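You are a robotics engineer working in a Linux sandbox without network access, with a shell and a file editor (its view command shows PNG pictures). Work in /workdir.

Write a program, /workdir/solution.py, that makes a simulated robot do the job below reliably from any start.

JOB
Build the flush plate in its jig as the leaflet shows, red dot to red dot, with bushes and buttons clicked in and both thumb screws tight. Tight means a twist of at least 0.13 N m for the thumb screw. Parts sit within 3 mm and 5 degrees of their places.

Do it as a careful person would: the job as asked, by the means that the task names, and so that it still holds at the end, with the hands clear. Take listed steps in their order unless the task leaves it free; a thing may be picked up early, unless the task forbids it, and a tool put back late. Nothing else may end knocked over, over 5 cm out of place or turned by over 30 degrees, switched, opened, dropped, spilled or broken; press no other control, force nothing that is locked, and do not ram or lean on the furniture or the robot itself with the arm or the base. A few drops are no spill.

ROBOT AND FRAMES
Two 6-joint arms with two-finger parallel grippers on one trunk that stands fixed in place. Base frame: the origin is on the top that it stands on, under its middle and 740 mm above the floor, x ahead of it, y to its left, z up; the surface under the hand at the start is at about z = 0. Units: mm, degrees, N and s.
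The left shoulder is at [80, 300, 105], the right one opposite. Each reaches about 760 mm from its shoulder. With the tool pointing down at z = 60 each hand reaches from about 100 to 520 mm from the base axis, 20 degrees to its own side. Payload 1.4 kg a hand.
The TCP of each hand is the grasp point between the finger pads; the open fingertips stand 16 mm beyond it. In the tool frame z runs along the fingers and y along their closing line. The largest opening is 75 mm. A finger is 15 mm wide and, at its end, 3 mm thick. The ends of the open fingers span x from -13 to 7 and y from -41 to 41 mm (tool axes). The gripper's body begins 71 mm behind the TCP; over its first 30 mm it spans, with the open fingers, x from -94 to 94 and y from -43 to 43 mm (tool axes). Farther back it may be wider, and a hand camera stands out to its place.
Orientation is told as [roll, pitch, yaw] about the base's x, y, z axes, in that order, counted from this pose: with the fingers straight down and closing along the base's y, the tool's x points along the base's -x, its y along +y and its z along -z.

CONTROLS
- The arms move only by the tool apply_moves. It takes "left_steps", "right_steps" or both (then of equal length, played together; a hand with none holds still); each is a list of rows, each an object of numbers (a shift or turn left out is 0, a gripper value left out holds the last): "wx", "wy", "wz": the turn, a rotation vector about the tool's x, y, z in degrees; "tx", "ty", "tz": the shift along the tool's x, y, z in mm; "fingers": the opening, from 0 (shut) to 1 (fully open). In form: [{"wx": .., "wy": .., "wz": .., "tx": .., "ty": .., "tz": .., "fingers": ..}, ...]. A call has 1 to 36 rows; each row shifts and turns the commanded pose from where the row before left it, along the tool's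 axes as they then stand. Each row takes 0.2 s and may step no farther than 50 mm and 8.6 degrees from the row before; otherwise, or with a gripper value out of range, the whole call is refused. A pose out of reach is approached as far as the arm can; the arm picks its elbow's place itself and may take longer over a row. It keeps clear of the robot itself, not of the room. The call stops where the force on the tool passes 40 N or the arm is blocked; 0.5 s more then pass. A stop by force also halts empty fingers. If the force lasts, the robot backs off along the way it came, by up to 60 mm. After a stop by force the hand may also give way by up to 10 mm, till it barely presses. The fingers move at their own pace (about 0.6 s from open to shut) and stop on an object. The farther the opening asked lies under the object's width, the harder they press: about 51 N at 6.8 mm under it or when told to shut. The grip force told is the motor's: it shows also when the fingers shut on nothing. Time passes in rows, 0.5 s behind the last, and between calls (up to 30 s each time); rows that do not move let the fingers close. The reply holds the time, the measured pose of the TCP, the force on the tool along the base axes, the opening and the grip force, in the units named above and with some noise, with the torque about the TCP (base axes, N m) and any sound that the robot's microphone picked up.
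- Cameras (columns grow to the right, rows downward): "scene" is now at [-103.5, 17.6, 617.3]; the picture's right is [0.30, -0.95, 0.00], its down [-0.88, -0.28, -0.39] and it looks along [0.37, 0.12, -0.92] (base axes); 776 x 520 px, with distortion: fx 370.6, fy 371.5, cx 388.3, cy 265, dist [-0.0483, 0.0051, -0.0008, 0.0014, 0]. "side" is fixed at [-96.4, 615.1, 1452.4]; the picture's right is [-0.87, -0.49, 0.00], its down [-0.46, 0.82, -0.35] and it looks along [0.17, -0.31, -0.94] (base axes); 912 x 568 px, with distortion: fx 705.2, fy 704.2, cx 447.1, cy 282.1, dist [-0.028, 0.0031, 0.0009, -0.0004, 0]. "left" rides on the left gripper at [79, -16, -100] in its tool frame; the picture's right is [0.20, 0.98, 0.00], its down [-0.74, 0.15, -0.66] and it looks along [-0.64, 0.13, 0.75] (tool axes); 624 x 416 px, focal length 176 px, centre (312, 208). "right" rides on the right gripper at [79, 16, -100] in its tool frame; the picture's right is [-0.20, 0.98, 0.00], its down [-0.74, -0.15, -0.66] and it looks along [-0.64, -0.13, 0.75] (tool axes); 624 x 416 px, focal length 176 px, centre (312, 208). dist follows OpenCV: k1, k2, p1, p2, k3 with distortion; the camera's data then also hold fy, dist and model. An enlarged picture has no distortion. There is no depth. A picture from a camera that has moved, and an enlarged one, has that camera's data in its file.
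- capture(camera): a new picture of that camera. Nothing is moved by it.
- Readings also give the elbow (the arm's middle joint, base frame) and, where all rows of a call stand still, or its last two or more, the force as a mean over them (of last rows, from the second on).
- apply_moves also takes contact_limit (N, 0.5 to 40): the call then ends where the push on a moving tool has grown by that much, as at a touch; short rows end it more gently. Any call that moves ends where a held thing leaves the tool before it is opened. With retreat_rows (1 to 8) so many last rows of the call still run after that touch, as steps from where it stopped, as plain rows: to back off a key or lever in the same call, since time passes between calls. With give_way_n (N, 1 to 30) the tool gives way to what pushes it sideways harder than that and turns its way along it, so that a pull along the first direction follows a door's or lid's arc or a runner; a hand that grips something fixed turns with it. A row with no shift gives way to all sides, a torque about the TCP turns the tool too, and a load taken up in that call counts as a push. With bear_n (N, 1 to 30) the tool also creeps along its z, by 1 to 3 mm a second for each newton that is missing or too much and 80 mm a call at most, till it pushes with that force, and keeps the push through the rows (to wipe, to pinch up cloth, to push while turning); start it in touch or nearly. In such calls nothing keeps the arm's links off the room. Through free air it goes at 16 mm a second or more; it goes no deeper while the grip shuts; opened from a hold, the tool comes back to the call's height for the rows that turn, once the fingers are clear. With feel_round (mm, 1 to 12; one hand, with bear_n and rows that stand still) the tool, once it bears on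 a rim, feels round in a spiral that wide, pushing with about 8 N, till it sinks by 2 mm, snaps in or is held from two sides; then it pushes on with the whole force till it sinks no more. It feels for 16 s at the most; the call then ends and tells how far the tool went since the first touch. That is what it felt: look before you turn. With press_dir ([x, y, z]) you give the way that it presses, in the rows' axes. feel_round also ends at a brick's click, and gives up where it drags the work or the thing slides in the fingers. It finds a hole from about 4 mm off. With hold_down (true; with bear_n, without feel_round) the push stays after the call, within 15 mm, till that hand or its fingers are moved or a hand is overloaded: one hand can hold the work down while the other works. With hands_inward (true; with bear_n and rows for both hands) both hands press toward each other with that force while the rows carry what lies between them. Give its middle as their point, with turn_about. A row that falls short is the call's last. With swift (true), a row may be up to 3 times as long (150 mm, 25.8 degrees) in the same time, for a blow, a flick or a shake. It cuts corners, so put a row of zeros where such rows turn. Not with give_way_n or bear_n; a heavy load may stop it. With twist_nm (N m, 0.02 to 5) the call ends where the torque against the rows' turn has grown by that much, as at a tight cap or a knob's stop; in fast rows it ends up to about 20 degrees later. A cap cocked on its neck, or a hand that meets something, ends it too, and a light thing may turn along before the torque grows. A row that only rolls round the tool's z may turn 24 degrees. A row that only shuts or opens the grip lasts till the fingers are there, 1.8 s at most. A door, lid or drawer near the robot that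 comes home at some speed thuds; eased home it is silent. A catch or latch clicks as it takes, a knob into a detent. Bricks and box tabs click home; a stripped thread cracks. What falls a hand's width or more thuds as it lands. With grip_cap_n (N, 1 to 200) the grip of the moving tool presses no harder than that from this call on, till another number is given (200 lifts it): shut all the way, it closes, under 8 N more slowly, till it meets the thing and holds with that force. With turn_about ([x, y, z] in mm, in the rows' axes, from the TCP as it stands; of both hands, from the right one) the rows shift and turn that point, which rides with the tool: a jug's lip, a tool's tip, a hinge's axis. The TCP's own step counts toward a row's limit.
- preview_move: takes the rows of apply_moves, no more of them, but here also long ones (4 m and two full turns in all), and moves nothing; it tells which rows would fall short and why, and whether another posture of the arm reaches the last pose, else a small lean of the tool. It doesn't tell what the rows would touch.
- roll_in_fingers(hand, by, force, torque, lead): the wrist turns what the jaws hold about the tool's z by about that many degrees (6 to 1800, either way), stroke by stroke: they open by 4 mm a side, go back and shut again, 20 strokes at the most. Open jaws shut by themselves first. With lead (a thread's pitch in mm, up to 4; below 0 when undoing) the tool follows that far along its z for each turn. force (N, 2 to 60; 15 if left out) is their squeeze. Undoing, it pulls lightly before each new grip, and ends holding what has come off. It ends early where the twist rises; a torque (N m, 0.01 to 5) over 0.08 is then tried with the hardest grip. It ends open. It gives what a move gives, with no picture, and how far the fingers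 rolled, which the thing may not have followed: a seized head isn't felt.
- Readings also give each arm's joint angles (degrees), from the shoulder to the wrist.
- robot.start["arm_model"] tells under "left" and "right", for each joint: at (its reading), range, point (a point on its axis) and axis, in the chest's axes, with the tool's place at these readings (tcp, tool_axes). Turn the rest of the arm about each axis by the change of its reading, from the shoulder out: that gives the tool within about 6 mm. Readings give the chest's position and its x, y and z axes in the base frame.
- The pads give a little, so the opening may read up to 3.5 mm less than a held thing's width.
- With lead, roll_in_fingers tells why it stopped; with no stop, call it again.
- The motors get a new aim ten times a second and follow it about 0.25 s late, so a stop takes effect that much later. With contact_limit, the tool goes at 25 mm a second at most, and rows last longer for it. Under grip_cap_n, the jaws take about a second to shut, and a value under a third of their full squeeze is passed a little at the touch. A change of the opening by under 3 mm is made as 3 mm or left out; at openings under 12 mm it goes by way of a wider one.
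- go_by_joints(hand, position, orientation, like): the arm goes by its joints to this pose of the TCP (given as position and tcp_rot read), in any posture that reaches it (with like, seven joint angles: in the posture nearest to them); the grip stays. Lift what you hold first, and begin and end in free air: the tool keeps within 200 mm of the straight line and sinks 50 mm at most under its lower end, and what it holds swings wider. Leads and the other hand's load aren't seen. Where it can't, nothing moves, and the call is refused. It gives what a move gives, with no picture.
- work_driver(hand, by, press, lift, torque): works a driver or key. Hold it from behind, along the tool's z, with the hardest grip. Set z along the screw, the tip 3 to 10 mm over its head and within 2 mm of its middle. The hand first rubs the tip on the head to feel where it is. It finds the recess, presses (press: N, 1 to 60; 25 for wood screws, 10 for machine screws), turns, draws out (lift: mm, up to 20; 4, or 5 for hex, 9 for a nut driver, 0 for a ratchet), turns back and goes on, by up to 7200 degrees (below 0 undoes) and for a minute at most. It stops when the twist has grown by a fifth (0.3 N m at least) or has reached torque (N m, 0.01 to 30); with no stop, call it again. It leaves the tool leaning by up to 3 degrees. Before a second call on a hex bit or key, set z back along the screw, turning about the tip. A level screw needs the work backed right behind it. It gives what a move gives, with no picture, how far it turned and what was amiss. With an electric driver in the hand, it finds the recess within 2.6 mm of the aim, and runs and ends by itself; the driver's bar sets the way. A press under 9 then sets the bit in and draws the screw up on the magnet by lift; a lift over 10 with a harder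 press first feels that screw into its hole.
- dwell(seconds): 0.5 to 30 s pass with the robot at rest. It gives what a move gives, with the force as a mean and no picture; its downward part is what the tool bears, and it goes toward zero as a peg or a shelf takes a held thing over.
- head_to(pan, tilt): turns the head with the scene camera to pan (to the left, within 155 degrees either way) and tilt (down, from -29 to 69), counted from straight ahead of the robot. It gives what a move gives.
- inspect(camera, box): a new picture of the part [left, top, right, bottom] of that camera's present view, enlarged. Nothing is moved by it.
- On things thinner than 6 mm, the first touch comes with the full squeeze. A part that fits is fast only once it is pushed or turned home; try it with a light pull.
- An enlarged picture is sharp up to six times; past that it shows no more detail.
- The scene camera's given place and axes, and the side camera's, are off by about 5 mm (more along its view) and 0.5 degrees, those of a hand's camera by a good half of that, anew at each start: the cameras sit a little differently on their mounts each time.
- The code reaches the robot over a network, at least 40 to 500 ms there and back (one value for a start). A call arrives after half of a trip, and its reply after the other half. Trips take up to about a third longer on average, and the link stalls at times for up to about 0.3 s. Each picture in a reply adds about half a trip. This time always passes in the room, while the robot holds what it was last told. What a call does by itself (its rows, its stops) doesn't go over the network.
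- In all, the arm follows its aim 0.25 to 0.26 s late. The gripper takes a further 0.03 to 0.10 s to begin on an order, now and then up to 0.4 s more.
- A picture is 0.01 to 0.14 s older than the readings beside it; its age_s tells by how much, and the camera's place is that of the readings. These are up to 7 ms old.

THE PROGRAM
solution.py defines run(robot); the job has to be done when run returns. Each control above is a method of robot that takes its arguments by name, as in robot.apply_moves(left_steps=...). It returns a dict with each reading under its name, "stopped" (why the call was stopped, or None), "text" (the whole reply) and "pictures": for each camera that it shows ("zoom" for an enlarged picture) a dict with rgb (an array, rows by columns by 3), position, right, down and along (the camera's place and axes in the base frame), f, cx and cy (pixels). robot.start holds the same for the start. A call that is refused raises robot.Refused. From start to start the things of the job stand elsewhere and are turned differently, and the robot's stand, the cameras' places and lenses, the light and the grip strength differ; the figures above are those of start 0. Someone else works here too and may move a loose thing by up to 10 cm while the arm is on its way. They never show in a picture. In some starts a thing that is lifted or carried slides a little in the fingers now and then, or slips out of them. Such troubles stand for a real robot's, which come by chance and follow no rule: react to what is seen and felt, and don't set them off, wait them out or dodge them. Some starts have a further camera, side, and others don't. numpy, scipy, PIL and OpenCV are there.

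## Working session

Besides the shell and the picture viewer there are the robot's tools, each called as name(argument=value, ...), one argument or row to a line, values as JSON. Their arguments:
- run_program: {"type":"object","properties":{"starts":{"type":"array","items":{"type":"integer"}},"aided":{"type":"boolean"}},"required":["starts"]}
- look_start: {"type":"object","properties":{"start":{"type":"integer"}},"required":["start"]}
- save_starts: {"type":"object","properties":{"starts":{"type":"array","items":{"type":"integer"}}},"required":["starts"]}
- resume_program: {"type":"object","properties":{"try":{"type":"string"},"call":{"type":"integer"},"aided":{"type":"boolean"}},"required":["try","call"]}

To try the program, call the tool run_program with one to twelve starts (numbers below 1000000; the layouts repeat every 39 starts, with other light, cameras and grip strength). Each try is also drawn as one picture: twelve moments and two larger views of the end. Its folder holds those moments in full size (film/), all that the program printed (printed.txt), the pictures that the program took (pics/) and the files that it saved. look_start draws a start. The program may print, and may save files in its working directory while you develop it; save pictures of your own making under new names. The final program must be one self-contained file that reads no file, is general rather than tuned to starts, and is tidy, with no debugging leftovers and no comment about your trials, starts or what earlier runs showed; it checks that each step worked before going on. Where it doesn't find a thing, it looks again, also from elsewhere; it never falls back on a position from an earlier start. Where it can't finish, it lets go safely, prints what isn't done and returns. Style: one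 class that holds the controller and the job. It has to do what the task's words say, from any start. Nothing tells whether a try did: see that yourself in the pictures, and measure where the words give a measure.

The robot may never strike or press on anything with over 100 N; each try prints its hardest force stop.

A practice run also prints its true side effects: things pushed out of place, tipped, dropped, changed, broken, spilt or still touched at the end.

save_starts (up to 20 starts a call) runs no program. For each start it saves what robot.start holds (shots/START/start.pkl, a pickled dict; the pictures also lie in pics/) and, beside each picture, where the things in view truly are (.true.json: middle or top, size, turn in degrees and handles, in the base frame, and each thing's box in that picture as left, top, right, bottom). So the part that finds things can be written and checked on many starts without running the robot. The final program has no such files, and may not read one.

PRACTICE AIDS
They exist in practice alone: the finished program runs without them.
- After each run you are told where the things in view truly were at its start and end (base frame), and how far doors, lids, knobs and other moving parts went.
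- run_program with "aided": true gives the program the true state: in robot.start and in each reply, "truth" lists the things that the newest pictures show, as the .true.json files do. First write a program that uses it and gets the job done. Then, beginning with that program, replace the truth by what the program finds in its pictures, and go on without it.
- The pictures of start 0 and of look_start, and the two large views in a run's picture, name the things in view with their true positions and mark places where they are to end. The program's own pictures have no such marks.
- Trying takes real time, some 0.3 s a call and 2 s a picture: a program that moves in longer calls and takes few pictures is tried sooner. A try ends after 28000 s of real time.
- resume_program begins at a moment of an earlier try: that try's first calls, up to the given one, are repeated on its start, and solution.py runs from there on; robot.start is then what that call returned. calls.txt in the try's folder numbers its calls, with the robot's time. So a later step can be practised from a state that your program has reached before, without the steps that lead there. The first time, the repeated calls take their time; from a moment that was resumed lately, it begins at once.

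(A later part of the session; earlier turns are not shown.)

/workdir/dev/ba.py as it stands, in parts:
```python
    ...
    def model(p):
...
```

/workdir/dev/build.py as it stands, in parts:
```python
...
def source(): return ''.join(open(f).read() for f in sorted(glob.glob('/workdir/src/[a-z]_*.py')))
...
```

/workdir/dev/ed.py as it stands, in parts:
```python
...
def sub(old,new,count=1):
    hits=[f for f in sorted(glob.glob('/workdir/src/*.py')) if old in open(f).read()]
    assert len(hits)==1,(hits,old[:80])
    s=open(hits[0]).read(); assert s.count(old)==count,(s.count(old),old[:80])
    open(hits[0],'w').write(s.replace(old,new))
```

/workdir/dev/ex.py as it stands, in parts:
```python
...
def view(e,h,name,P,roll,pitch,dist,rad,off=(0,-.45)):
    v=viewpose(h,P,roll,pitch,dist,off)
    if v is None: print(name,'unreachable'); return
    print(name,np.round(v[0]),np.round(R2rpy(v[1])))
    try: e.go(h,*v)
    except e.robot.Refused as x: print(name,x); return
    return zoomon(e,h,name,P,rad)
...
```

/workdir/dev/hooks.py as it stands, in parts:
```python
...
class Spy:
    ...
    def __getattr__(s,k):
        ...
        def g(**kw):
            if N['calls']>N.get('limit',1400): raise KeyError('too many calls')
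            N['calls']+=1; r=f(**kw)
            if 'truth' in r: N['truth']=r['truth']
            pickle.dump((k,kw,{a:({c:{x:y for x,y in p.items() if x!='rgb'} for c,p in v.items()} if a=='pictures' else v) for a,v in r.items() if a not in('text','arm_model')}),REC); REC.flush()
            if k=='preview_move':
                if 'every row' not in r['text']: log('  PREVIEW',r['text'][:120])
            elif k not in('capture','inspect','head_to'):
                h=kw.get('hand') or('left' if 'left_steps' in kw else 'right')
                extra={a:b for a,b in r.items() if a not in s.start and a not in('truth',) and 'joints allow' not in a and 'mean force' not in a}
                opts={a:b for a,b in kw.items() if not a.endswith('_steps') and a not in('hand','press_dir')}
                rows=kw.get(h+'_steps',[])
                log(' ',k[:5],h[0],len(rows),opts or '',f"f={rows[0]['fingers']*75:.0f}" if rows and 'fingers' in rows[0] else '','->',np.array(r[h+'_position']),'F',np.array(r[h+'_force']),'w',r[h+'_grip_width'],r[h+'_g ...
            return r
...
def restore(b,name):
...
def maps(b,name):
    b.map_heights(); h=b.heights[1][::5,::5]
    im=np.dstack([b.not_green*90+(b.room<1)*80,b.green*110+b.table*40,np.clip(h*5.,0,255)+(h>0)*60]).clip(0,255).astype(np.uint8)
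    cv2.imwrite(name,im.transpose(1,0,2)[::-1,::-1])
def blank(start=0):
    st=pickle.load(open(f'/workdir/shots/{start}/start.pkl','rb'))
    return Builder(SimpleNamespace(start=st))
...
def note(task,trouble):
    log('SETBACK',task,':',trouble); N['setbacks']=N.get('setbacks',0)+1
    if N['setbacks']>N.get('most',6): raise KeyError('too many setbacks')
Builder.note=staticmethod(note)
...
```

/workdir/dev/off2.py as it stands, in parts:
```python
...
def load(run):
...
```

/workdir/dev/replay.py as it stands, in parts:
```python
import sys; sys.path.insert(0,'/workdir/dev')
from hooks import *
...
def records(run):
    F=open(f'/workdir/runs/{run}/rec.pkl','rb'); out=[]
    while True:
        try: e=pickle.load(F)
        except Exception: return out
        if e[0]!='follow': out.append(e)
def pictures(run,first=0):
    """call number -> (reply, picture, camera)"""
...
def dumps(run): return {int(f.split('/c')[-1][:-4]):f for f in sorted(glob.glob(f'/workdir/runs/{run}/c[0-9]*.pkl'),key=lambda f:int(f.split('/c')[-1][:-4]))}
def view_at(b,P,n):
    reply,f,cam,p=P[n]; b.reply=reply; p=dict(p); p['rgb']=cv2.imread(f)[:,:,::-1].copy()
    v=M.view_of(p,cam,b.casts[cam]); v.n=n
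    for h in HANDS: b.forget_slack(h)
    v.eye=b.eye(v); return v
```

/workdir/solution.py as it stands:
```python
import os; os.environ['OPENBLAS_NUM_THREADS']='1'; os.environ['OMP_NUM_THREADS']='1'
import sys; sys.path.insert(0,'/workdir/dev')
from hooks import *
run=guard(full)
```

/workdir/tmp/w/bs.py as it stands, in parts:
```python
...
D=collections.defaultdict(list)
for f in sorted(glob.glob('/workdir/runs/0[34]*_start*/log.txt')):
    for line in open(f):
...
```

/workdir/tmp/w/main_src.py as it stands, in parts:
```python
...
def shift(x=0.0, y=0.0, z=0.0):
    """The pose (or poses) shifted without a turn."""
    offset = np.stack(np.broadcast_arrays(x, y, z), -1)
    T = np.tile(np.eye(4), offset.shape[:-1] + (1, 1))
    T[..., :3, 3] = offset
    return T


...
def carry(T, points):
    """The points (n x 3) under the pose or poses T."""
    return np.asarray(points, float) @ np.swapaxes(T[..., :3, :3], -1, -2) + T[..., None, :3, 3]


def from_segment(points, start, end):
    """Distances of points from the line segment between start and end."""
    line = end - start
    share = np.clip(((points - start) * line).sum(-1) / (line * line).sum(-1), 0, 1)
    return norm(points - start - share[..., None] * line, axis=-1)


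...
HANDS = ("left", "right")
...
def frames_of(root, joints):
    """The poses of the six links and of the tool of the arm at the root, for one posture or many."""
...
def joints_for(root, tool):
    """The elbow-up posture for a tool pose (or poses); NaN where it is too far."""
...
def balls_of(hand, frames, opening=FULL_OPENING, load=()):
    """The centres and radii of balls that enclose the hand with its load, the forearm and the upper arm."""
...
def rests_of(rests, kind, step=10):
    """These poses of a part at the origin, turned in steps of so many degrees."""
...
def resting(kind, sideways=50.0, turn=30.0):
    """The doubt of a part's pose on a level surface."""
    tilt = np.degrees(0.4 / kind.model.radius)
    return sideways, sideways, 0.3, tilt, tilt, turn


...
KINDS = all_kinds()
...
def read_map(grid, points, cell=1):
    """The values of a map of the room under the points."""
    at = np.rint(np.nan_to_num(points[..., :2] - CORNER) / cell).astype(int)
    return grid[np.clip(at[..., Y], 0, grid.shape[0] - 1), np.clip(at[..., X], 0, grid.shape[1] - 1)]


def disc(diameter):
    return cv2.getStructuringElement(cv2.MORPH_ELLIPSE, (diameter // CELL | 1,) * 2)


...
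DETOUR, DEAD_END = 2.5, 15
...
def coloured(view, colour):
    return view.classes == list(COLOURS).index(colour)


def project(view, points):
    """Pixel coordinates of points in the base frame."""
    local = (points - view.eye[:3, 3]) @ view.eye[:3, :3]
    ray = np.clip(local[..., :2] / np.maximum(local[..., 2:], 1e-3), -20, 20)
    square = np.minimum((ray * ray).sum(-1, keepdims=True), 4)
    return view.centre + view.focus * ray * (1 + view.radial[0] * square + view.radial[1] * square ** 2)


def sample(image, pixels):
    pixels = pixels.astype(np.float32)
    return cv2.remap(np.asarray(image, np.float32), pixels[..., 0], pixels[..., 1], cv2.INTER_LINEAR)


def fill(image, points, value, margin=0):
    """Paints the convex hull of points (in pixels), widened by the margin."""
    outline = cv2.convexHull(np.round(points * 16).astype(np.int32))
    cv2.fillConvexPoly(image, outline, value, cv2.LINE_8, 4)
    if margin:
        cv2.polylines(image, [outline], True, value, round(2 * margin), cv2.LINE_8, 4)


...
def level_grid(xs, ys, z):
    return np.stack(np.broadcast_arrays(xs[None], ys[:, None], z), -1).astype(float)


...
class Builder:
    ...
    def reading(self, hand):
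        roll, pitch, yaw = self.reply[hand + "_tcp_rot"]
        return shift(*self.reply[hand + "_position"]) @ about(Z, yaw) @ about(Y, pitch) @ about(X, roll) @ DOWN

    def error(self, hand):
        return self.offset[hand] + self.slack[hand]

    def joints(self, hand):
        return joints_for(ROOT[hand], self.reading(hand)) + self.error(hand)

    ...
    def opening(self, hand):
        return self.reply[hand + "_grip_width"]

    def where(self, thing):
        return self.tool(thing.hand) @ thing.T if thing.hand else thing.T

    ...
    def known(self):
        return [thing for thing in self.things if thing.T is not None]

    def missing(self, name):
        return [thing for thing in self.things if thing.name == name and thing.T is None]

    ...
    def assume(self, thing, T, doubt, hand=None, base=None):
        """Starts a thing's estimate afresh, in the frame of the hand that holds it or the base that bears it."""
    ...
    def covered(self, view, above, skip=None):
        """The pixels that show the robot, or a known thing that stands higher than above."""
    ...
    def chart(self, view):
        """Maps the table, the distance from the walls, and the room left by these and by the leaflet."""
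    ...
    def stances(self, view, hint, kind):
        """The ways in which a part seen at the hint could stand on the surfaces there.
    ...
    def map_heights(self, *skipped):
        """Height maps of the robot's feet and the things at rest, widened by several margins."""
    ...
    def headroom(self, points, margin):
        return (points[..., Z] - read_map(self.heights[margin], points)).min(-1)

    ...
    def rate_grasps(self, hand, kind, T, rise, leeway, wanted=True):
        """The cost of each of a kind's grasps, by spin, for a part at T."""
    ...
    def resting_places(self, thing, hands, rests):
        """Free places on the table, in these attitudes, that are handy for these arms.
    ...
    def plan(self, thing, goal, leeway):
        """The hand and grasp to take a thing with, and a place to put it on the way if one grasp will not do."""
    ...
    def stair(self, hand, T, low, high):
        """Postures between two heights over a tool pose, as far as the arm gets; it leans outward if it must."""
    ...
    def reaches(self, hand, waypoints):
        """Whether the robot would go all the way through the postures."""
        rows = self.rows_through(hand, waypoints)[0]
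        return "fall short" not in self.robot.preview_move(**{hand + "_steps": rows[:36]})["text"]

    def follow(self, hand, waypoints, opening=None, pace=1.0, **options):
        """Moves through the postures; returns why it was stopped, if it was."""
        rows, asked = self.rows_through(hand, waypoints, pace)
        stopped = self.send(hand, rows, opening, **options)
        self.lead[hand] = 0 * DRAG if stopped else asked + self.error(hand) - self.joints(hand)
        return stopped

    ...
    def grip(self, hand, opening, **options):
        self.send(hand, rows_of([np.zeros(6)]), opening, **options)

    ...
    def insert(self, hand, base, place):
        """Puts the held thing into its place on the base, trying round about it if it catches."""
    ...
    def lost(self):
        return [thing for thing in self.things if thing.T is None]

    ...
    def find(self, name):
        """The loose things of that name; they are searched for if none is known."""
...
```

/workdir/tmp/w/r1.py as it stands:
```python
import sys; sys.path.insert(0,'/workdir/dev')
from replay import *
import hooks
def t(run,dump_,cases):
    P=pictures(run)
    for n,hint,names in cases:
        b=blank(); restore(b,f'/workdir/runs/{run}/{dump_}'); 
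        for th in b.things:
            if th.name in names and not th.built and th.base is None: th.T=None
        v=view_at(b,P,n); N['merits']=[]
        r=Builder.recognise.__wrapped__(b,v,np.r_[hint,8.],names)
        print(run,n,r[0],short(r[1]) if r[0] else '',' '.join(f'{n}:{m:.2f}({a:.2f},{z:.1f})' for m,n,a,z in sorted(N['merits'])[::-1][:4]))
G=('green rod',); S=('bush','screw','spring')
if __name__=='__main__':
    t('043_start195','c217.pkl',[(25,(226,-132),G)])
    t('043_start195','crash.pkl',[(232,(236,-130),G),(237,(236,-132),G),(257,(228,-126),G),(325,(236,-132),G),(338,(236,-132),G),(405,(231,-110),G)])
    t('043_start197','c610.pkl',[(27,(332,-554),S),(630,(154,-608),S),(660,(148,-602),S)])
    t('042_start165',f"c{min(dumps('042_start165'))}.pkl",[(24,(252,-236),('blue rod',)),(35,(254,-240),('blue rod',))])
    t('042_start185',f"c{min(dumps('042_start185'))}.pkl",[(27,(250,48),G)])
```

```bash
cd /workdir && grep -E "^\[ (2[7-9][0-9]|3[0-4][0-9]|4[6-9][0-9]|50[0-9]|51[0-9])" runs/044_start243/log.txt | grep -E "PLAN|SHOVE|SETBACK|PREVIEW|DONE|SINK|SLID|rod|rocker" | grep -v TRUTH | cut -c1-200; python3 - <<'E'
import pickle
F=open('/workdir/runs/044_start243/rec.pkl','rb')
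n=0
while True:
    try: e=pickle.load(F)
    except Exception: break
    if e[0]=='follow': continue
    n+=1
    if n in(167,181,230): print(n,{k:v for k,v in e[2].items() if 'reach' in k or 'short' in k or 'angles' in k})
E
sed -n '167p;181p' runs/044_start243/calls.txt | cut -c1-400
```

```text
[ 271  377.0] PLAN bush [ 43.8 178.1   8. ] tilt 0.4 yaw 2.6 left cost 16.6 rise 6 w 18 q [-72. -14. 143.  62. -11.  44.] tilt 15 
[ 276  383.4]   PREVIEW left hand would fall short: row 4, 5 (row 4: the arm would meet the robot's body; short by 12.0 mm and 0.0 degrees; no c
[ 276  383.4] SHOVE bush [ 43.8 178.1   8.1] tilt 0.4 yaw 2.6 left cost 4.2 q [-103.   -8.  140.   68.   -5.  -78.] tilt 20 [ 75.8 177.2  18.8] -> [-38.2 177.4  18.8]
[ 290  421.4] SHOVED [-46.1 190.4   8. ] tilt 0.2 yaw -3.3
[ 290  421.4] PLAN bush [-46.1 190.4   8. ] tilt 0.2 yaw -3.3 left cost 2.2 rise 6 w 18 q [-131.  -12.  137.   55.   -1.   23.] tilt 0 
[ 311  450.9] SINK bush True from [-0.5  0.2  9.5] to [ 0.5 -0.   1.3] early 0.0
[ 327  459.8] DONE fit bush True [-0.1  0.1  0.2] tilt 0.3 yaw -0.6
[ 327  459.8] STEP fit blue rod
[ 327  459.8] PLAN blue rod [ 236. -225.   30.] tilt 5.5 yaw 8.8 left cost 6.4 rise 26 w 14 q [-73.  51.  51.  53.   5.  21.] tilt 27 
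[ 332  465.1] see l blue rod  OK sup 0.88 seen 0.66 chi 1.6 d [-1.1  0.2  0.  -0.4  0.1  2.3] [ 235.8 -225.    30. ] tilt 5.5 yaw 11.1
[ 336  469.2] see l blue rod  OK sup 0.72 seen 0.65 chi 0.9 d [-1.1 -0.   1.7 -0.4 -0.   0.7] [ 235.7 -225.    30. ] tilt 5.4 yaw 11.8
[ 340  474.4] SETBACK put in a blue rod : the fingers have not got hold of the blue rod
[ 345  477.8] recognise 345 [ 276. -224.] blue rod -> blue rod [ 276.4 -224.8    8.9] tilt 178.9 yaw 178.9 blue rod:0.80(0.76,-1) blue rod:0.59(0.73,0)
[ 345  477.8] see l blue rod  OK sup 0.85 seen 0.99 chi 0.7 d [ 1.2  0.6 -1.6  0.1 -0.1 -7.5] [ 276.4 -224.8    8.9] tilt 178.8 yaw -173.6
[ 345  477.8] STEP fit blue rod
[ 345  477.8] PLAN blue rod [ 276.4 -224.8    8.9] tilt 178.8 yaw -173.6 right cost 13.7 rise 6 w 6 q [-12.  14. 128.  60.  30. -50.] tilt 37 via [ 370.  -241.6    7. ] tilt 80.0 yaw 90.0
[ 463  641.6] PLAN rocker [267.7 -47.1   4.4] tilt 0.0 yaw -150.0 left cost 1.1 rise 6 w 12 q [-47.  34.  87.  62.  -8.  77.] tilt 8 
[ 468  650.5] see l rocker  OK sup 0.70 seen 1.00 chi 1.2 d [ 1.8  0.  -0.4  0.2  1.2  0.5] [266.1 -48.    4.4] tilt 1.1 yaw -149.5
[ 472  655.0] see l rocker  OK sup 0.70 seen 1.00 chi 1.9 d [ 1.1  0.6 -1.2  0.4  0.   0. ] [265.9 -48.1   4.4] tilt 1.4 yaw -149.5
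[ 476  659.9] see l rocker held OK sup 0.68 seen 0.73 chi 0.6 d [-0.1 -0.1 -1.3  0.4  0.3 -0. ] [266.8 -47.9  21. ] tilt 2.1 yaw -149.2
[ 479  664.4] see l rocker held OK sup 0.58 seen 0.72 chi 1.1 d [-0.2 -0.1 -0.8 -0.2 -0.3  0.4] [202.6 260.6  74.3] tilt 0.9 yaw 89.9
[ 481  666.5] see l rocker held OK sup 0.59 seen 0.73 chi 0.5 d [-0.2 -0.1 -0.5  0.1 -0.2  0.1] [197.5 266.8  60.8] tilt 0.5 yaw 90.1
[ 484  669.8] SINK rocker True from [-0.3 -0.2  9.2] to [-0.3  0.2 -0.8] early 0.0
[ 489  673.4] see l rocker  OK sup 0.74 seen 0.80 chi 0.5 d [ 0.7  0.4 -0.   1.5 -0.2 -0.5] [195.3 266.   45.2] tilt 1.5 yaw 89.6
[ 489  673.4] DONE fit rocker True [ 0.5  0.3 -0.1] tilt 1.5 yaw -0.5
[ 489  673.4] STEP fit rocker
[ 489  673.4] PLAN rocker [   5.1 -175.8    4.4] tilt 1.4 yaw 97.9 right cost 9.5 rise 6 w 38 q [138. -21. 145.  57.   1.  50.] tilt 1 
[ 493  686.4] see r rocker  OK sup 0.71 seen 1.00 chi 17.2 d [ 1.8  1.8  1.   2.5 -0.6  0.1] [   5.5 -175.7    4.4] tilt 0.8 yaw 97.9
[ 497  690.1] see r rocker  OK sup 0.64 seen 1.00 chi 14.2 d [ 1.5  1.8  0.5  1.6 -1.1 -0.3] [   5.7 -175.7    4.3] tilt 0.6 yaw 98.0
[ 501  695.0] see r rocker held OK sup 0.71 seen 0.69 chi 8.8 d [-0.   2.1 -2.8  2.1  1.8  1.1] [   4.8 -175.9   22.6] tilt 3.5 yaw 99.0
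[ 501  695.0] SETBACK put in a rocker : the rocker cannot be put in as it is held
[ 505  698.3] see r rocker held OK sup 0.68 seen 0.70 chi 2.0 d [ 0.6  1.5 -2.4 -0.1  0.1  0.1] [   4.9 -176.8   43.2] tilt 3.6 yaw 99.1
[ 514  708.1] STEP fit rocker
[ 514  708.1] PLAN rocker [-102.9  -57.7    4.4] tilt 0.0 yaw 60.0 right cost 8.3 rise 6 w 38 q [132.  18. 106.  55.   1.  18.] tilt 0 
[ 517  709.3] see r rocker  OK sup 0.70 seen 1.00 chi 1.6 d [ 1.5  0.3  0.7  1.6 -0.5 -1. ] [-101.2  -57.9    4.4] tilt 1.2 yaw 59.0
167 {'left hand would fall short': "row 4, 5 (row 4: the arm would meet the robot's body; short by 12.0 mm and 0.0 degrees; no clear posture reaches the last pose from here; it does with the tool turned by [11.0, 10.0, -1.0] degrees about the base axes)"}
181 {'left_joint angles': [86.7, -21.4, 0.0, 144.4, 64.5, 71.8, -93.6], 'left hand out of reach, approached as far as the arm can': "row 5 (row 5: the arm would meet the robot's body; short by 3.0 mm and 0.0 degrees)", 'right_joint angles': [-40.0, -34.3, 0.0, 119.2, 65.9, 90.8, 0.9]}
230 {'left_joint angles': [84.1, -7.9, 0.0, 135.2, 62.5, 82.2, 28.4], 'left hand out of reach, approached as far as the arm can': "row 1 (row 1: the arm would meet the robot's body; short by 3.0 mm and 1.0 degrees)", 'right_joint angles': [-40.0, -34.4, 0.0, 119.3, 65.9, 90.8, 1.0]}
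167 208.7 s preview_move
181 238.4 s apply_moves
```

```bash
cd /workdir/tmp/w && cat > sc.py <<'E'
import sys; sys.path.insert(0,'/workdir/dev')
from replay import *
b=blank()
def terms(hand,q,opening):
    frames=frames_of(ROOT[hand],q); centres,radii=balls_of(hand,frames,opening); n=-len(ARM_RADII)
    beyond = np.array([np.abs(centres[..., :n, :] - (46.5, y, 0)) - (19, 65, 55) for y in (-300, 300)])
    base = norm(np.maximum(beyond, 0), axis=-1).min(0) - 29.5-radii[:n]
    upper_arm = from_segment(centres[..., :n, :], *(f[..., None, :3, 3] for f in frames[1:3])) - 36-radii[:n]
    foot = from_segment(centres, np.array([0, 0, -20.0]), np.array([0, 0, 41.0])) - 51-radii
    mast = from_segment(centres, *MAST) - 30-radii
    return ' '.join(f'{k} {v.min():.0f}({v.argmin()})' for k,v in dict(base=base,up=upper_arm,foot=foot,mast=mast).items())
for d in sorted(glob.glob('/workdir/runs/0[34]*_start*')):
    run=d.split('/')[-1]
    if not os.path.exists(d+'/rec.pkl'): continue
    last=None
    for n,(k,kw,r) in enumerate(records(run),1):
        for key,v in r.items():
            if 'out of reach' in key and 'body' in v and k=='apply_moves':
                hand=key.split()[0]; b.reply=r; q=joints_for(ROOT[hand],b.reading(hand))
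                if last is None or abs(q-last).max()>3: print(run,n,hand[0],q.round(),r[hand+'_grip_width'],terms(hand,q,r[hand+'_grip_width']),v[v.find('short by'):][:16])
                last=q
E
python3 sc.py 2>&1 | tail -40
```

```text
038_start1 120 l [-12. -19. 144.  30. -18. -30.] 16.8 base 70(7) up 46(7) foot 240(16) mast 239(13) short by 13.0 mm
038_start5 295 r [ -5. -23. 139.  73.  12. -52.] 36.1 base 36(0) up 17(2) foot 218(7) mast 215(13) short by 11.0 mm
040_start126 199 r [93. 35. 69. 48. -2. -7.] 42.0 base 12(0) up 203(7) foot 51(7) mast 26(7) short by 10.0 mm
040_start126 367 l [-95.  22.  98.  43.  -3.  -5.] 30.0 base 54(4) up 169(7) foot 12(1) mast 5(7) short by 3.0 mm 
040_start126 514 r [ 99.  -7. 127.  75.   3. -12.] 74.7 base 16(0) up 27(7) foot 35(5) mast 23(5) short by 6.0 mm 
040_start126 519 r [100.  -7. 123.  79.   2. -12.] 74.7 base 26(0) up 31(7) foot 50(5) mast 26(5) short by 11.0 mm
040_start126 529 r [110. -10. 121.  82.   2.  -9.] 74.7 base 38(0) up 26(7) foot 70(4) mast 36(8) short by 4.0 mm 
040_start126 559 r [116. -12. 128.  70.   4. -20.] 74.5 base 21(0) up 45(7) foot 53(4) mast 34(4) short by 4.0 mm 
040_start136 169 l [ 36. -40. 126.  86. -21. -13.] 74.9 base 62(0) up -2(7) foot 219(15) mast 128(13) short by 3.0 mm 
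040_start136 199 l [ 35. -43. 128.  86. -21.  -7.] 74.9 base 53(0) up -3(7) foot 214(15) mast 123(13) short by 7.0 mm 
043_start195 628 r [ 99. -27. 144.  55. -15. -80.] 56.5 base 12(2) up 44(2) foot 37(1) mast 52(3) short by 6.0 mm 
044_start234 345 r [ 84. -21. 142.  54.  -0. -66.] 63.1 base 14(2) up 46(2) foot 33(1) mast 51(3) short by 4.0 mm 
044_start234 372 r [ 88. -17. 144.  53.   6. -35.] 8.0 base 18(2) up 47(6) foot 23(5) mast 42(5) short by 3.0 mm 
044_start243 181 l [-87. -21. 144.  64. -18. -94.] 7.9 base 9(3) up 26(5) foot 55(4) mast 64(4) short by 3.0 mm 
044_start243 210 l [-90. -22. 144.  65. -19. -91.] 8.0 base 10(3) up 30(5) foot 57(4) mast 62(4) short by 4.0 mm 
044_start243 230 l [-84.  -8. 135.  62.  -8.  28.] 41.8 base 12(0) up 54(7) foot 20(5) mast 39(5) short by 3.0 mm 
```

```bash
cd /workdir/tmp/w && cat > sc2.py <<'E'
import sys; sys.path.insert(0,'/workdir/dev')
from replay import *
b=blank(); rows=[]
for d in sorted(glob.glob('/workdir/runs/0[34]*_start*')):
    run=d.split('/')[-1]
    if not os.path.exists(d+'/rec.pkl'): continue
    last=None
    for n,(k,kw,r) in enumerate(records(run),1):
        if k!='apply_moves': continue
        hand='left' if 'left_steps' in kw else 'right'; b.reply=r; T=b.reading(hand)
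        if norm(T[:2,3]-BASE[hand][:2])>190 or T[2,3]>110: continue
        q=joints_for(ROOT[hand],T); w=r[hand+'_grip_width']
        frames=frames_of(ROOT[hand],q); centres,radii=balls_of(hand,frames,w); m=-len(ARM_RADII)
        beyond = np.array([np.abs(centres[..., :m, :] - (46.5, y, 0)) - (19, 65, 55) for y in (-300, 300)])
        base = norm(np.maximum(beyond, 0), axis=-1).min(0) - 29.5-radii[:m]
        bad=any('out of reach' in key and 'body' in v for key,v in r.items())
        if base.min()<20 and (last is None or abs(q-last).max()>4 or bad): rows.append((base.min(),base.argmin(),w,bad,run,n,hand[0],T[:3,3].round(),q.round(),centres[base.argmin()].round())); last=q
rows.sort(key=lambda r:r[0])
for r in rows[:48]: print(f'{r[0]:.0f} ball{r[1]} w{r[2]:.0f}','BAD' if r[3] else '',*r[4:])
E
python3 sc2.py 2>&1 | tail -50
```

```text
3 ball5 w8  044_start243 183 l [ 93. 164.  21.] [ -81.  -21.  145.   64.  -11. -101.] [ 45. 187. 111.]
5 ball0 w37  040_start118 255 l [ 73. 171.  48.] [-72. -16. 137.  64.  -4.  23.] [ 89. 191.  52.]
6 ball0 w62  040_start118 253 l [ 74. 170.  20.] [-72. -13. 142.  56.  -4.  23.] [ 99. 198.  25.]
6 ball0 w75  040_start126 534 r [  -4. -219.   72.] [131.   9. 125.  82.  -2.  -2.] [  29. -192.   81.]
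6 ball5 w8  044_start243 212 l [ 79. 165.  25.] [-85. -22. 144.  65. -12. -98.] [ 33. 187. 117.]
7 ball0 w36  043_start197 141 r [ 140. -337.   48.] [-49.  -3. 137.  72.   8. -18.] [ 117. -344.   55.]
7 ball0 w62  040_start118 251 l [ 75. 169.  33.] [-72. -13. 139.  60.  -4.  22.] [100. 197.  38.]
8 ball0 w37  038_start1 412 l [ 77. 173.  61.] [-67.  -8. 132.  70.  -8.  16.] [ 94. 192.  65.]
9 ball0 w75  044_start243 217 l [ 43. 153.  80.] [-73. -10. 129.  75.  -9.  50.] [ 56. 194.  89.]
9 ball3 w8 BAD 044_start243 181 l [ 57. 167.  24.] [-87. -21. 144.  64. -18. -94.] [ 67. 173.  82.]
9 ball5 w8  044_start243 180 l [ 68. 168.  23.] [-83. -20. 144.  65. -18. -98.] [ 30. 186. 119.]
9 ball3 w8  044_start243 209 l [ 62. 168.  26.] [-85. -21. 144.  66. -18. -96.] [ 72. 174.  84.]
9 ball0 w36  042_start158 135 r [ 143. -335.   46.] [-51.  -5. 139.  71.   9. -21.] [ 119. -340.   53.]
9 ball0 w37  040_start118 259 l [ 73. 170.  69.] [-72. -18. 134.  69.  -4.  23.] [ 89. 190.  73.]
9 ball0 w45  038_start1 404 l [ 77. 170.  32.] [-66.  -5. 136.  62.  -9.  15.] [ 97. 191.  36.]
10 ball1 w8  042_start180 190 l [126. 322.  16.] [  4.  -0. 143.  74.  -9. -88.] [120. 327.  25.]
10 ball1 w74  044_start243 215 l [ 77. 141.  49.] [-85. -24. 139.  66. -13. -98.] [ 85. 184.  53.]
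10 ball3 w8 BAD 044_start243 210 l [ 48. 167.  28.] [-90. -22. 144.  65. -19. -91.] [ 58. 173.  86.]
11 ball1 w7  044_start243 284 l [ 56. 171.  20.] [-104.   -8.  139.   65.   -5.  -75.] [ 61. 179.  28.]
11 ball0 w42  042_start165 163 l [ 40. 161.  40.] [-86. -14. 138.  60.  -4.  26.] [ 61. 179.  44.]
11 ball0 w17  043_start211 120 r [ 119. -209.   34.] [ 36.  -7. 139.  65.   9. -18.] [ 120. -225.   40.]
11 ball4 w32  042_start178 285 r [  46. -124.   21.] [ 68. -20. 149.  50.  13. -81.] [ 117. -175.   79.]
12 ball1 w62  042_start165 342 r [ -32. -172.   38.] [137. -23. 143.  55.   1.  49.] [ -23. -209.   40.]
12 ball0 w42 BAD 044_start243 235 l [ 31. 160.  38.] [-84.  -8. 136.  62.  -8.  28.] [ 51. 179.  42.]
12 ball0 w42 BAD 044_start243 236 l [ 31. 160.  38.] [-84.  -8. 136.  62.  -8.  28.] [ 51. 179.  42.]
12 ball0 w42 BAD 044_start243 237 l [ 31. 160.  38.] [-84.  -8. 136.  62.  -8.  28.] [ 51. 179.  42.]
12 ball1 w75  044_start243 186 l [ 99. 154.  54.] [ -81.  -20.  137.   71.   -9. -101.] [107. 197.  62.]
12 ball0 w42 BAD 044_start243 260 l [ 32. 160.  39.] [-84.  -8. 135.  62.  -7.  28.] [ 52. 179.  44.]
12 ball0 w42  044_start243 257 l [ 33. 160.  39.] [-84.  -8. 135.  62.  -7.  28.] [ 53. 179.  44.]
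12 ball0 w42 BAD 044_start243 261 l [ 32. 160.  39.] [-84.  -8. 135.  62.  -7.  28.] [ 52. 179.  44.]
12 ball0 w42 BAD 044_start243 262 l [ 32. 160.  39.] [-84.  -8. 135.  62.  -7.  28.] [ 52. 179.  44.]
12 ball0 w42 BAD 044_start243 263 l [ 32. 160.  39.] [-84.  -8. 135.  62.  -7.  28.] [ 52. 179.  44.]
12 ball0 w42 BAD 044_start243 265 l [ 32. 160.  39.] [-84.  -8. 135.  62.  -7.  28.] [ 52. 179.  44.]
12 ball0 w42 BAD 044_start243 266 l [ 32. 160.  39.] [-84.  -8. 135.  62.  -7.  28.] [ 52. 179.  44.]
12 ball0 w42 BAD 044_start243 267 l [ 32. 160.  39.] [-84.  -8. 135.  62.  -7.  28.] [ 52. 179.  44.]
12 ball0 w42 BAD 044_start243 230 l [ 31. 160.  40.] [-84.  -8. 135.  62.  -8.  28.] [ 51. 179.  45.]
12 ball0 w42 BAD 044_start243 231 l [ 31. 160.  40.] [-84.  -8. 135.  62.  -8.  28.] [ 51. 179.  45.]
12 ball0 w42 BAD 044_start243 232 l [ 31. 160.  40.] [-84.  -8. 135.  62.  -8.  28.] [ 51. 179.  45.]
12 ball0 w42 BAD 044_start243 233 l [ 30. 160.  38.] [-84.  -8. 136.  62.  -8.  28.] [ 51. 179.  42.]
12 ball1 w62  044_start243 496 r [ -32. -172.   37.] [137. -24. 143.  55.   1.  50.] [ -23. -209.   39.]
12 ball2 w57 BAD 043_start195 650 r [  32. -132.   36.] [ 99. -27. 144.  55. -15. -80.] [  39. -174.   90.]
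12 ball2 w57 BAD 043_start195 651 r [  32. -132.   36.] [ 99. -27. 144.  55. -15. -80.] [  39. -174.   90.]
12 ball2 w57 BAD 043_start195 652 r [  32. -132.   36.] [ 99. -27. 144.  55. -15. -80.] [  39. -174.   90.]
12 ball0 w42  044_start243 227 l [ 31. 159.  40.] [-84.  -8. 135.  63.  -8.  28.] [ 51. 178.  45.]
12 ball2 w57 BAD 043_start195 648 r [  32. -132.   36.] [ 99. -27. 144.  55. -15. -80.] [  39. -174.   90.]
12 ball2 w57 BAD 043_start195 647 r [  32. -132.   36.] [ 99. -27. 144.  55. -15. -80.] [  39. -174.   90.]
12 ball2 w56 BAD 043_start195 628 r [  33. -132.   36.] [ 99. -27. 144.  55. -15. -80.] [  40. -173.   90.]
12 ball2 w56 BAD 043_start195 630 r [  33. -132.   36.] [ 99. -27. 144.  55. -15. -80.] [  40. -173.   90.]
```

```bash
cd /workdir && rm -rf tmp/src_bak7 && cp -r src tmp/src_bak7 && cat dev/ed.py && cat > tmp/e13.py <<'E'
import sys; sys.path.insert(0,'/workdir/dev')
from ed import sub
sub('''        solid = np.uint8(self.not_green & (patches == 0))
        for thing in self.known():
            fill(solid, (carry(self.where(thing), thing.kind.model.corners)[:, :2] - CORNER) / CELL, 0, 4)
        tall = cv2.morphologyEx(solid, cv2.MORPH_OPEN, disc(190))
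        for within in [cv2.morphologyEx(solid, cv2.MORPH_OPEN, disc(100))] * 4 + [solid] * 2:
            tall = cv2.dilate(tall, disc(20)) & within
        free |= self.table
''','''        free |= self.table
        tall = self.outline_tall(np.uint8(self.not_green & (patches == 0)))
''')
sub('''    def hints(self, view, names):''','''    def outline_tall(self, solid):
        """The wide patches of a map that no thing accounts for. A part seen in one is a picture in the leaflet."""
        def erase(thing):
            fill(solid, (carry(self.where(thing), thing.kind.model.corners)[:, :2] - CORNER) / CELL, 0, 4)

        for thing in self.known():
            if thing.kind.bulky:
                erase(thing)
        tall = cv2.morphologyEx(solid, cv2.MORPH_OPEN, disc(190))
        for thing in self.known():
            if read_map(tall, self.middle(thing), CELL) and not thing.hand:
                thing.T = None
            else:
                erase(thing)
        for within in [cv2.morphologyEx(solid, cv2.MORPH_OPEN, disc(100))] * 4 + [solid] * 2:
            tall = cv2.dilate(tall, disc(20)) & within
        return tall

    def hints(self, view, names):''')
sub('''        if size < 30:
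            _, labels''','''        if size < 30:
            eye = view.eye[:3, 3]
            seen *= read_map(self.bare, eye + (grid - eye) * eye[Z] / (eye[Z] - 8), CELL)
            _, labels''')
sub('''                    elif thing is self.rack:
                        for spring in (spring for spring in self.missing("spring") if spring.peg is not None):
                            self.assume(spring, spring.peg, resting(spring.kind, 1, 0.1), base=thing)
''','''                    elif thing.kind.bulky:
                        self.make_room(thing)
''')
sub('''    def scan(self, groups):''','''    def make_room(self, found):
        """Forgets the parts that were seen where a bulky thing turns out to stand; the rack bears the springs."""
        self.map_heights(*[thing for thing in self.things if thing is not found])
        for thing in self.known():
            middle = self.middle(thing)
            if not (thing.kind.bulky or thing.built or thing.hand) and self.headroom(middle[None], 3) < 0:
                thing.T = None
        for spring in self.missing("spring") if found is self.rack else ():
            if spring.peg is not None:
                self.assume(spring, spring.peg, resting(spring.kind, 1, 0.1), base=found)

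    def scan(self, groups):''')
sub('''leans=leans, dot=dot, mirror=mirror)''','''leans=leans, dot=dot, mirror=mirror,
                           bulky=model.radius > 100)''')
sub('''spins=2, entry=11.5, early=2, squeeze=40)''','''
            spins=2, entry=11.5, early=2, squeeze=40, support=0.56)''')
sub('''(3, 4.5)), 
''','''(3, 4.5)),
''')
sub('''    beyond = np.array([np.abs(centres[..., :n, :] - (46.5, y, 0)) - (19, 65, 55) for y in (-300, 300)])
    base = norm(np.maximum(beyond, 0), axis=-1).min(0) - 29.5
''','''    beside = np.abs(np.abs(centres[..., :n, :] - (46.5, 0, 0)) - (0, 300, 0))
    base = np.minimum(*(norm(np.maximum(beside - (half, 65, 55), 0), axis=-1) - rounding
                        for half, rounding in ((19, 29.5), (0, 39))))
''')
sub('''        self.lead[hand] = 0 * DRAG if stopped else asked + self.error(hand) - self.joints(hand)
''','''        short = stopped or "out of reach" in self.reply["text"]
        self.lead[hand] = 0 * DRAG if short else asked + self.error(hand) - self.joints(hand)
''')
sub('''        self.grip(hand, plan.opening, grip_cap_n=15)
        if not self.reaches(hand, self.stair(hand, start, high, 0)):
            return
''','''        path = [self.stair(hand, shift(*share * push) @ start, 0, 0)[0] for share in np.linspace(0, 1, 12)[1:]]
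        self.grip(hand, plan.opening, grip_cap_n=15)
        if not self.reaches(hand, self.stair(hand, start, high, 0) + path[:6]):
            return
''')
sub('''        path = [self.stair(hand, shift(*share * push) @ start, 0, 0)[0] for share in np.linspace(0, 1, 12)[1:]]
        self.follow(hand, path, pace=0.2, contact_limit=30)''','''        self.follow(hand, path, pace=0.2, contact_limit=30)''')
E
python3 tmp/e13.py; grep -n "radius [<>] 100\|size [<>]=* 100" src/*.py | cut -c1-170
```

```text
import glob
def sub(old,new,count=1):
    hits=[f for f in sorted(glob.glob('/workdir/src/*.py')) if old in open(f).read()]
    assert len(hits)==1,(hits,old[:80])
    s=open(hits[0]).read(); assert s.count(old)==count,(s.count(old),old[:80])
    open(hits[0],'w').write(s.replace(old,new))
src/c_parts.py:87:                           bulky=model.radius > 100)
src/e_class.py:212:        noise[:3, :3] += np.outer(ray, ray) * DEPTH_DOUBT ** 2 * (thing.kind.model.radius < 100)
src/e_class.py:246:                      if thing.kind.model.radius > 100 and norm(self.middle(thing) - view.eye[:3, 3]) < 600]
src/e_class.py:356:        if kind.model.radius > 100:
src/e_class.py:359:                 if thing.kind.model.radius > 100 and not thing.hand]
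src/e_class.py:375:        self.map_heights(*[thing for thing in self.things if thing.kind.model.radius < 100])
src/e_class.py:411:                close = self.look(view.camera, hints[0], 1.5 * size + 10) if size < 100 else view
src/e_class.py:419:                    if size >= 100:
src/f_move.py:96:            margin = 10 if thing.kind.model.radius > 100 else 20
```

```bash
cd /workdir && cat > tmp/e14.py <<'E'
import sys; sys.path.insert(0,'/workdir/dev')
from ed import sub
sub("DEPTH_DOUBT ** 2 * (thing.kind.model.radius < 100)","DEPTH_DOUBT ** 2 * (not thing.kind.bulky)")
sub("if thing.kind.model.radius > 100 and norm(","if thing.kind.bulky and norm(")
sub("        if kind.model.radius > 100:\n","        if kind.bulky:\n")
sub("if thing.kind.model.radius > 100 and not thing.hand]","if thing.kind.bulky and not thing.hand]")
sub("if thing.kind.model.radius < 100])","if not thing.kind.bulky])")
sub("10 if thing.kind.model.radius > 100 else 20","10 if thing.kind.bulky else 20")
E
python3 tmp/e14.py; cd tmp/w; cat > t15.py <<'E'
import sys; sys.path.insert(0,'/workdir/dev')
from replay import *
run='044_start246'; P=pictures(run)
b=blank(246%39); restore(b,f'/workdir/runs/{run}/c112.pkl')
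for t in b.things:
    if t.name=='bush' and not t.built: t.T=None
for n in (133,143,161):
    v=view_at(b,P,n); b.chart(v); print(n,[h[:2].tolist() for h in b.hints(v,('bush','screw','spring'))[:5]])
run='044_start252'; P=pictures(run)
b=blank(252%39); restore(b,f'/workdir/runs/{run}/c34.pkl'); print([t.name for t in b.lost()])
v=view_at(b,P,34); b.chart(v); print([t.name for t in b.lost()]); maps(b,'/workdir/v/m.png')
# no true thing is dropped
import re
bad=0
for d in sorted(glob.glob('/workdir/runs/04[2-4]_start*')):
    run=d.split('/')[-1]; D=dumps(run); P=pictures(run); n0=min(D); b=blank(); restore(b,D[n0]); before=[t.name for t in b.lost()]
    n=max(k for k,p in P.items() if k<=n0 and p[2]=='scene' and 'zoom' not in p[1]); b.chart(view_at(b,P,n))
    if [t.name for t in b.lost()]!=before: print(run,before,[t.name for t in b.lost()])
E
python3 t15.py
```

```text
133 [[354.0, 20.0], [518.0, -176.0], [546.0, -178.0], [330.0, -108.0], [328.0, -260.0]]
143 [[522.0, -168.0], [374.0, 344.0], [542.0, 248.0], [278.0, 18.0], [384.0, 312.0]]
161 [[522.0, -152.0], [518.0, -176.0], [324.0, -16.0], [384.0, 226.0], [258.0, -14.0]]
[]
[]
042_start193 [] ['large button']
```

```bash
cd /workdir/tmp/w; cat > t15b.py <<'E'
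import sys; sys.path.insert(0,'/workdir/dev')
from replay import *
run='044_start246'; P=pictures(run)
b=blank(246%39); restore(b,f'/workdir/runs/{run}/c112.pkl')
for t in b.things:
    if t.name=='bush' and not t.built: t.T=None
v=view_at(b,P,133); b.chart(v)
grid=level_grid(np.arange(420,620,2),np.arange(-200,0,2),8)
seen=sample(coloured(v,'grey'),project(v,grid)); eye=v.eye[:3,3]
m=read_map(b.bare, eye + (grid - eye) * eye[Z] / (eye[Z] - 8), CELL)
a=np.dstack([seen*255,m*90,read_map(b.bare,grid,CELL)*90]).astype(np.uint8).transpose(1,0,2)[::-1,::-1]
a=cv2.resize(a,None,fx=5,fy=5,interpolation=cv2.INTER_NEAREST)
c=cv2.imread('/workdir/v/m.png'); c=cv2.resize(c[40:290,60:360],None,fx=2,fy=2,interpolation=cv2.INTER_NEAREST)
cv2.imwrite('/workdir/v/out.png',np.hstack([a,c]))
E
python3 t15b.py
```

```text
(no output)
```

View /workdir/v/out.png

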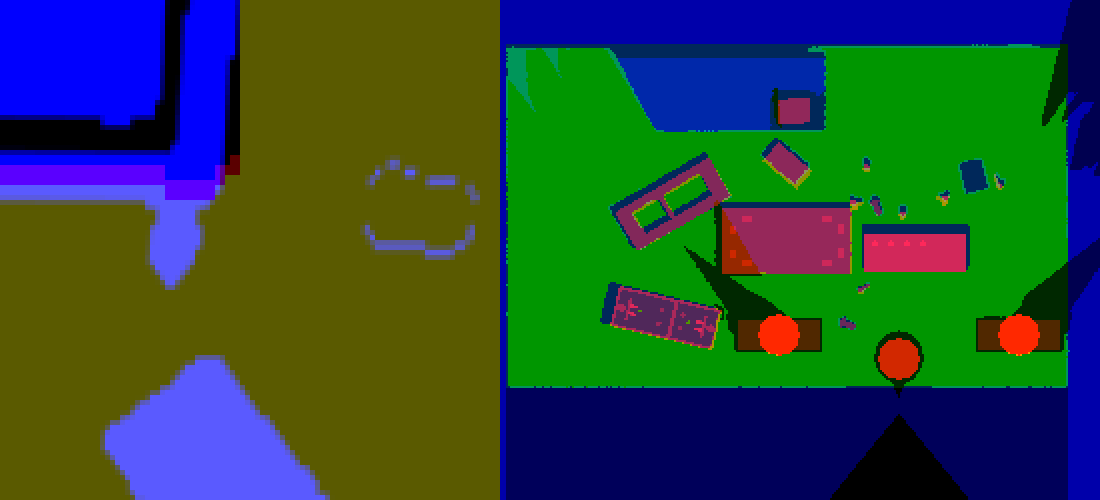

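```bash
cd /workdir && cat > tmp/e15.py <<'E'
import sys; sys.path.insert(0,'/workdir/dev')
from ed import sub
sub('''            eye = view.eye[:3, 3]
            seen *= read_map(self.bare, eye + (grid - eye) * eye[Z] / (eye[Z] - 8), CELL)
            _, labels, stats, _ = cv2.connectedComponentsWithStats(np.uint8(seen > 0.5))
''','''            moat = read_map(cv2.erode(self.bare, disc(40)) ^ cv2.erode(self.bare, disc(50)), grid, CELL)
            _, labels, stats, _ = cv2.connectedComponentsWithStats(np.uint8((seen > 0.5) & (moat == 0)))
''')
sub('''        in_view = sample(~self.covered(view, 0), pixels) > 0.99''','''        in_view = sample(~self.covered(view, np.inf), pixels) > 0.99''')
E
python3 tmp/e15.py; cd tmp/w; cat > t15.py <<'E'
import sys; sys.path.insert(0,'/workdir/dev')
from replay import *
run='044_start246'; P=pictures(run)
b=blank(246%39); restore(b,f'/workdir/runs/{run}/c112.pkl')
for t in b.things:
    if t.name=='bush' and not t.built: t.T=None
for n in (133,143,161):
    v=view_at(b,P,n); b.chart(v); print(n,[h[:2].tolist() for h in b.hints(v,('bush','screw','spring'))[:5]])
ims=[]
for d in sorted(glob.glob('/workdir/runs/04[0-4]_start*')+['/workdir/runs/039_start109','/workdir/runs/038_start3']):
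    run=d.split('/')[-1]; D=dumps(run); P=pictures(run)
    if not D: continue
    n0=min(D); b=blank(); restore(b,D[n0]); before=[t.name for t in b.lost()]; room=b.room.copy()
    for n in [k for k,p in P.items() if k<=n0 and p[2]=='scene' and 'zoom' not in p[1]]: b.chart(view_at(b,P,n))
    ch=((b.room<1)^(room<1)).sum()
    if [t.name for t in b.lost()]!=before or ch>30: print(run,before,[t.name for t in b.lost()],ch)
E
python3 t15.py
```

```text
133 [[516.0, -70.0], [318.0, -520.0], [354.0, 20.0], [518.0, -176.0], [546.0, -178.0]]
143 [[516.0, -70.0], [522.0, -168.0], [374.0, 344.0], [278.0, 18.0], [384.0, 312.0]]
161 [[516.0, -70.0], [318.0, -522.0], [522.0, -152.0], [518.0, -176.0], [324.0, -16.0]]
039_start109 ['bush'] ['bush', 'large button'] 1246
040_start119 ['bush'] ['bush'] 1942
040_start120 ['bush', 'small button'] ['bush', 'small button'] 130
040_start123 [] [] 298
040_start126 [] [] 234
040_start132 [] [] 38
040_start139 [] [] 55
040_start141 [] [] 1834
040_start143 [] [] 457
040_start150 [] [] 861
042_start164 [] [] 175
042_start182 ['small button'] ['small button'] 427
042_start185 [] [] 454
042_start189 [] [] 904
042_start193 [] ['large button'] 589
043_start195 [] [] 62
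043_start197 [] [] 361
043_start199 [] [] 113
043_start202 [] [] 493
043_start228 [] [] 38
044_start234 [] [] 297
044_start243 [] [] 187
044_start252 [] ['small button'] 540
044_start254 [] [] 60
044_start259 [] [] 246
044_start261 [] [] 393
```

```bash
cd /workdir/tmp/w; cat > t16.py <<'E'
import sys; sys.path.insert(0,'/workdir/dev')
from replay import *
ims=[]
for run in '040_start119 040_start141 040_start150 042_start189 043_start202 042_start185 040_start143 044_start261'.split():
    D=dumps(run); P=pictures(run)
    n0=min(D); b=blank(); restore(b,D[n0]); room=b.room.copy()
    for n in [k for k,p in P.items() if k<=n0 and p[2]=='scene' and 'zoom' not in p[1]]: b.chart(view_at(b,P,n))
    b.map_heights(); h=b.heights[1][::5,::5]
    im=np.dstack([(b.room<1)*200,b.not_green*70+(h>0)*80,(room<1)*200]).astype(np.uint8).transpose(1,0,2)[::-1,::-1][30:260,70:420].copy()
    cv2.putText(im,run,(5,220),0,.5,(255,255,255)); ims.append(im)
cv2.imwrite('/workdir/v/out.png',np.vstack([np.hstack(ims[:4]),np.hstack(ims[4:])]))
E
python3 t16.py
```

```text
(no output)
```

View /workdir/v/out.png

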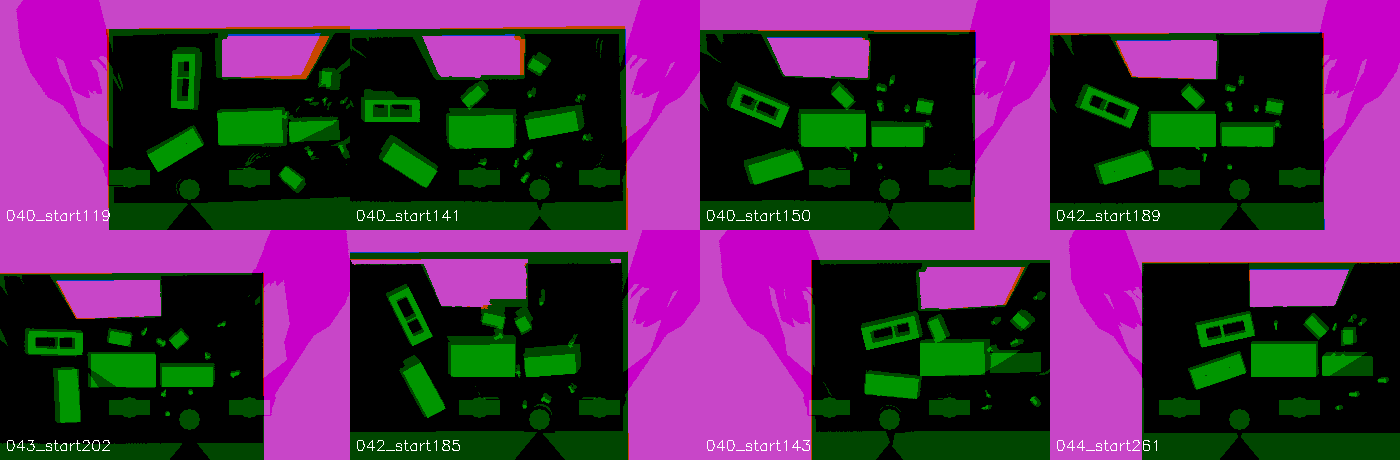

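```bash
cd /workdir && cat dev/build.py; python3 -c "
import sys;sys.path.insert(0,'dev');import build
s=build.source(); open('tmp/single.py','w').write(s)
for n,l in enumerate(s.split('\n'),1):
    if len(l)>120 or l.rstrip()!=l: print(n,len(l),l)
print(len(s.split('\n')))"; python3 -m pyflakes tmp/single.py 2>&1 | head; python3 -m pycodestyle --max-line-length=120 tmp/single.py 2>&1 | head -5
```

```text
import glob
def source(): return ''.join(open(f).read() for f in sorted(glob.glob('/workdir/src/[a-z]_*.py')))
if __name__=='__main__': open('/workdir/dev/main.py','w').write(source())
1119 121         for name, (point, rests, above) in ((n, stance) for n in names for stance in self.stances(view, hint, KINDS[n])):
1337 125             places = self.resting_places(thing, {first, second}, rests_of(kind.rests, kind, 30)) if least < best.cost else []
1341 121                 arrival = self.rate_grasps(first, kind, shift(z=1.5) @ drop, 6, leeway, np.isfinite(picks[first].min(0)))
2048
python3.13: No module named pyflakes
python3.13: No module named pycodestyle
```

```bash
cd /workdir && cat > tmp/e16.py <<'E'
import sys; sys.path.insert(0,'/workdir/dev')
from ed import sub
sub('''        for name, (point, rests, above) in ((n, stance) for n in names for stance in self.stances(view, hint, KINDS[n])):
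''','''        options = [(name, *stance) for name in names for stance in self.stances(view, hint, KINDS[name])]
        for name, point, rests, above in options:
''')
sub('''        self.map_heights(thing)
        for first, second in product(HANDS, repeat=2):
            least = picks[first].min() + (puts[second] + kind.costs).min() + DETOUR + 1
            places = self.resting_places(thing, {first, second}, rests_of(kind.rests, kind, 30)) if least < best.cost else []
            for drop, place in places:
                if least + 1 > best.cost:
                    break
                arrival = self.rate_grasps(first, kind, shift(z=1.5) @ drop, 6, leeway, np.isfinite(picks[first].min(0)))
''','''        self.map_heights(thing)
        rests = rests_of(kind.rests, kind, 30)
        for first, second in product(HANDS, repeat=2):
            least = picks[first].min() + (puts[second] + kind.costs).min() + DETOUR + 1
            possible = np.isfinite(picks[first].min(0))
            for drop, place in self.resting_places(thing, {first, second}, rests) if least < best.cost else ():
                if least + 1 > best.cost:
                    break
                arrival = self.rate_grasps(first, kind, shift(z=1.5) @ drop, 6, leeway, possible)
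''')
E
python3 tmp/e16.py; cat > dev/lint.py <<'E'
import sys,ast,re,collections; sys.path.insert(0,'/workdir/dev'); import build
s=build.source()
for n,l in enumerate(s.split('\n'),1):
    if len(l)>120 or l.rstrip()!=l: print(n,len(l),l)
tree=ast.parse(s); words=collections.Counter(re.findall(r'[A-Za-z_]\w*',s))
for node in ast.walk(tree):
    if isinstance(node,ast.FunctionDef):
        if words[node.name]<2 and node.name!='__init__': print('unused def',node.name)
        names=collections.Counter(x.id for x in ast.walk(node) if isinstance(x,ast.Name) and isinstance(x.ctx,ast.Load))
        for x in ast.walk(node):
            if isinstance(x,ast.Name) and isinstance(x.ctx,ast.Store) and x.id!='_' and not names[x.id]: print('unused var',node.name,x.id)
        for a in node.args.args:
            if a.arg!='self' and not names[a.arg]: print('unused arg',node.name,a.arg)
for node in tree.body:
    if isinstance(node,ast.Assign):
        for x in ast.walk(node.targets[0]):
            if isinstance(x,ast.Name) and words[x.id]<2: print('unused global',x.id)
for a in set(re.findall(r'self\.(\w+)',s)):
    if len(re.findall(r'\b'+a+r'\b',s))<2: print('attr once',a)
print('lines',s.count('\n'))
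E
python3 dev/lint.py; cp dev/head.txt solution.py; echo "run=guard(full)" >> solution.py; sed -i "s/N.get('most',6)/N.get('most',9)/; s/N.get('limit',1400)/N.get('limit',1700)/" dev/hooks.py; cd tmp/w && python3 r1.py 2>&1 | tail -3
```

```text
lines 2049
042_start165 24 blue rod [ 236.6 -225.2   30. ] tilt 5.2 yaw 4.7 blue rod:0.81(0.70,1.0) blue rod:0.63(0.76,0.8) blue rod:0.63(0.81,0.6) blue rod:0.62(0.76,0.8)
042_start165 35 blue rod [ 236.  -224.5   30. ] tilt 5.5 yaw 7.4 blue rod:0.78(0.67,1.0) blue rod:0.57(0.67,-1.0) blue rod:0.55(0.63,0.2) blue rod:0.54(0.63,0.2)
042_start185 27 green rod [234.3  45.9  30. ] tilt 0.3 yaw -14.1 green rod:0.84(0.71,1.0) green rod:0.60(0.71,-1.0) green rod:0.49(0.58,0.2) green rod:0.49(0.58,0.2)
```

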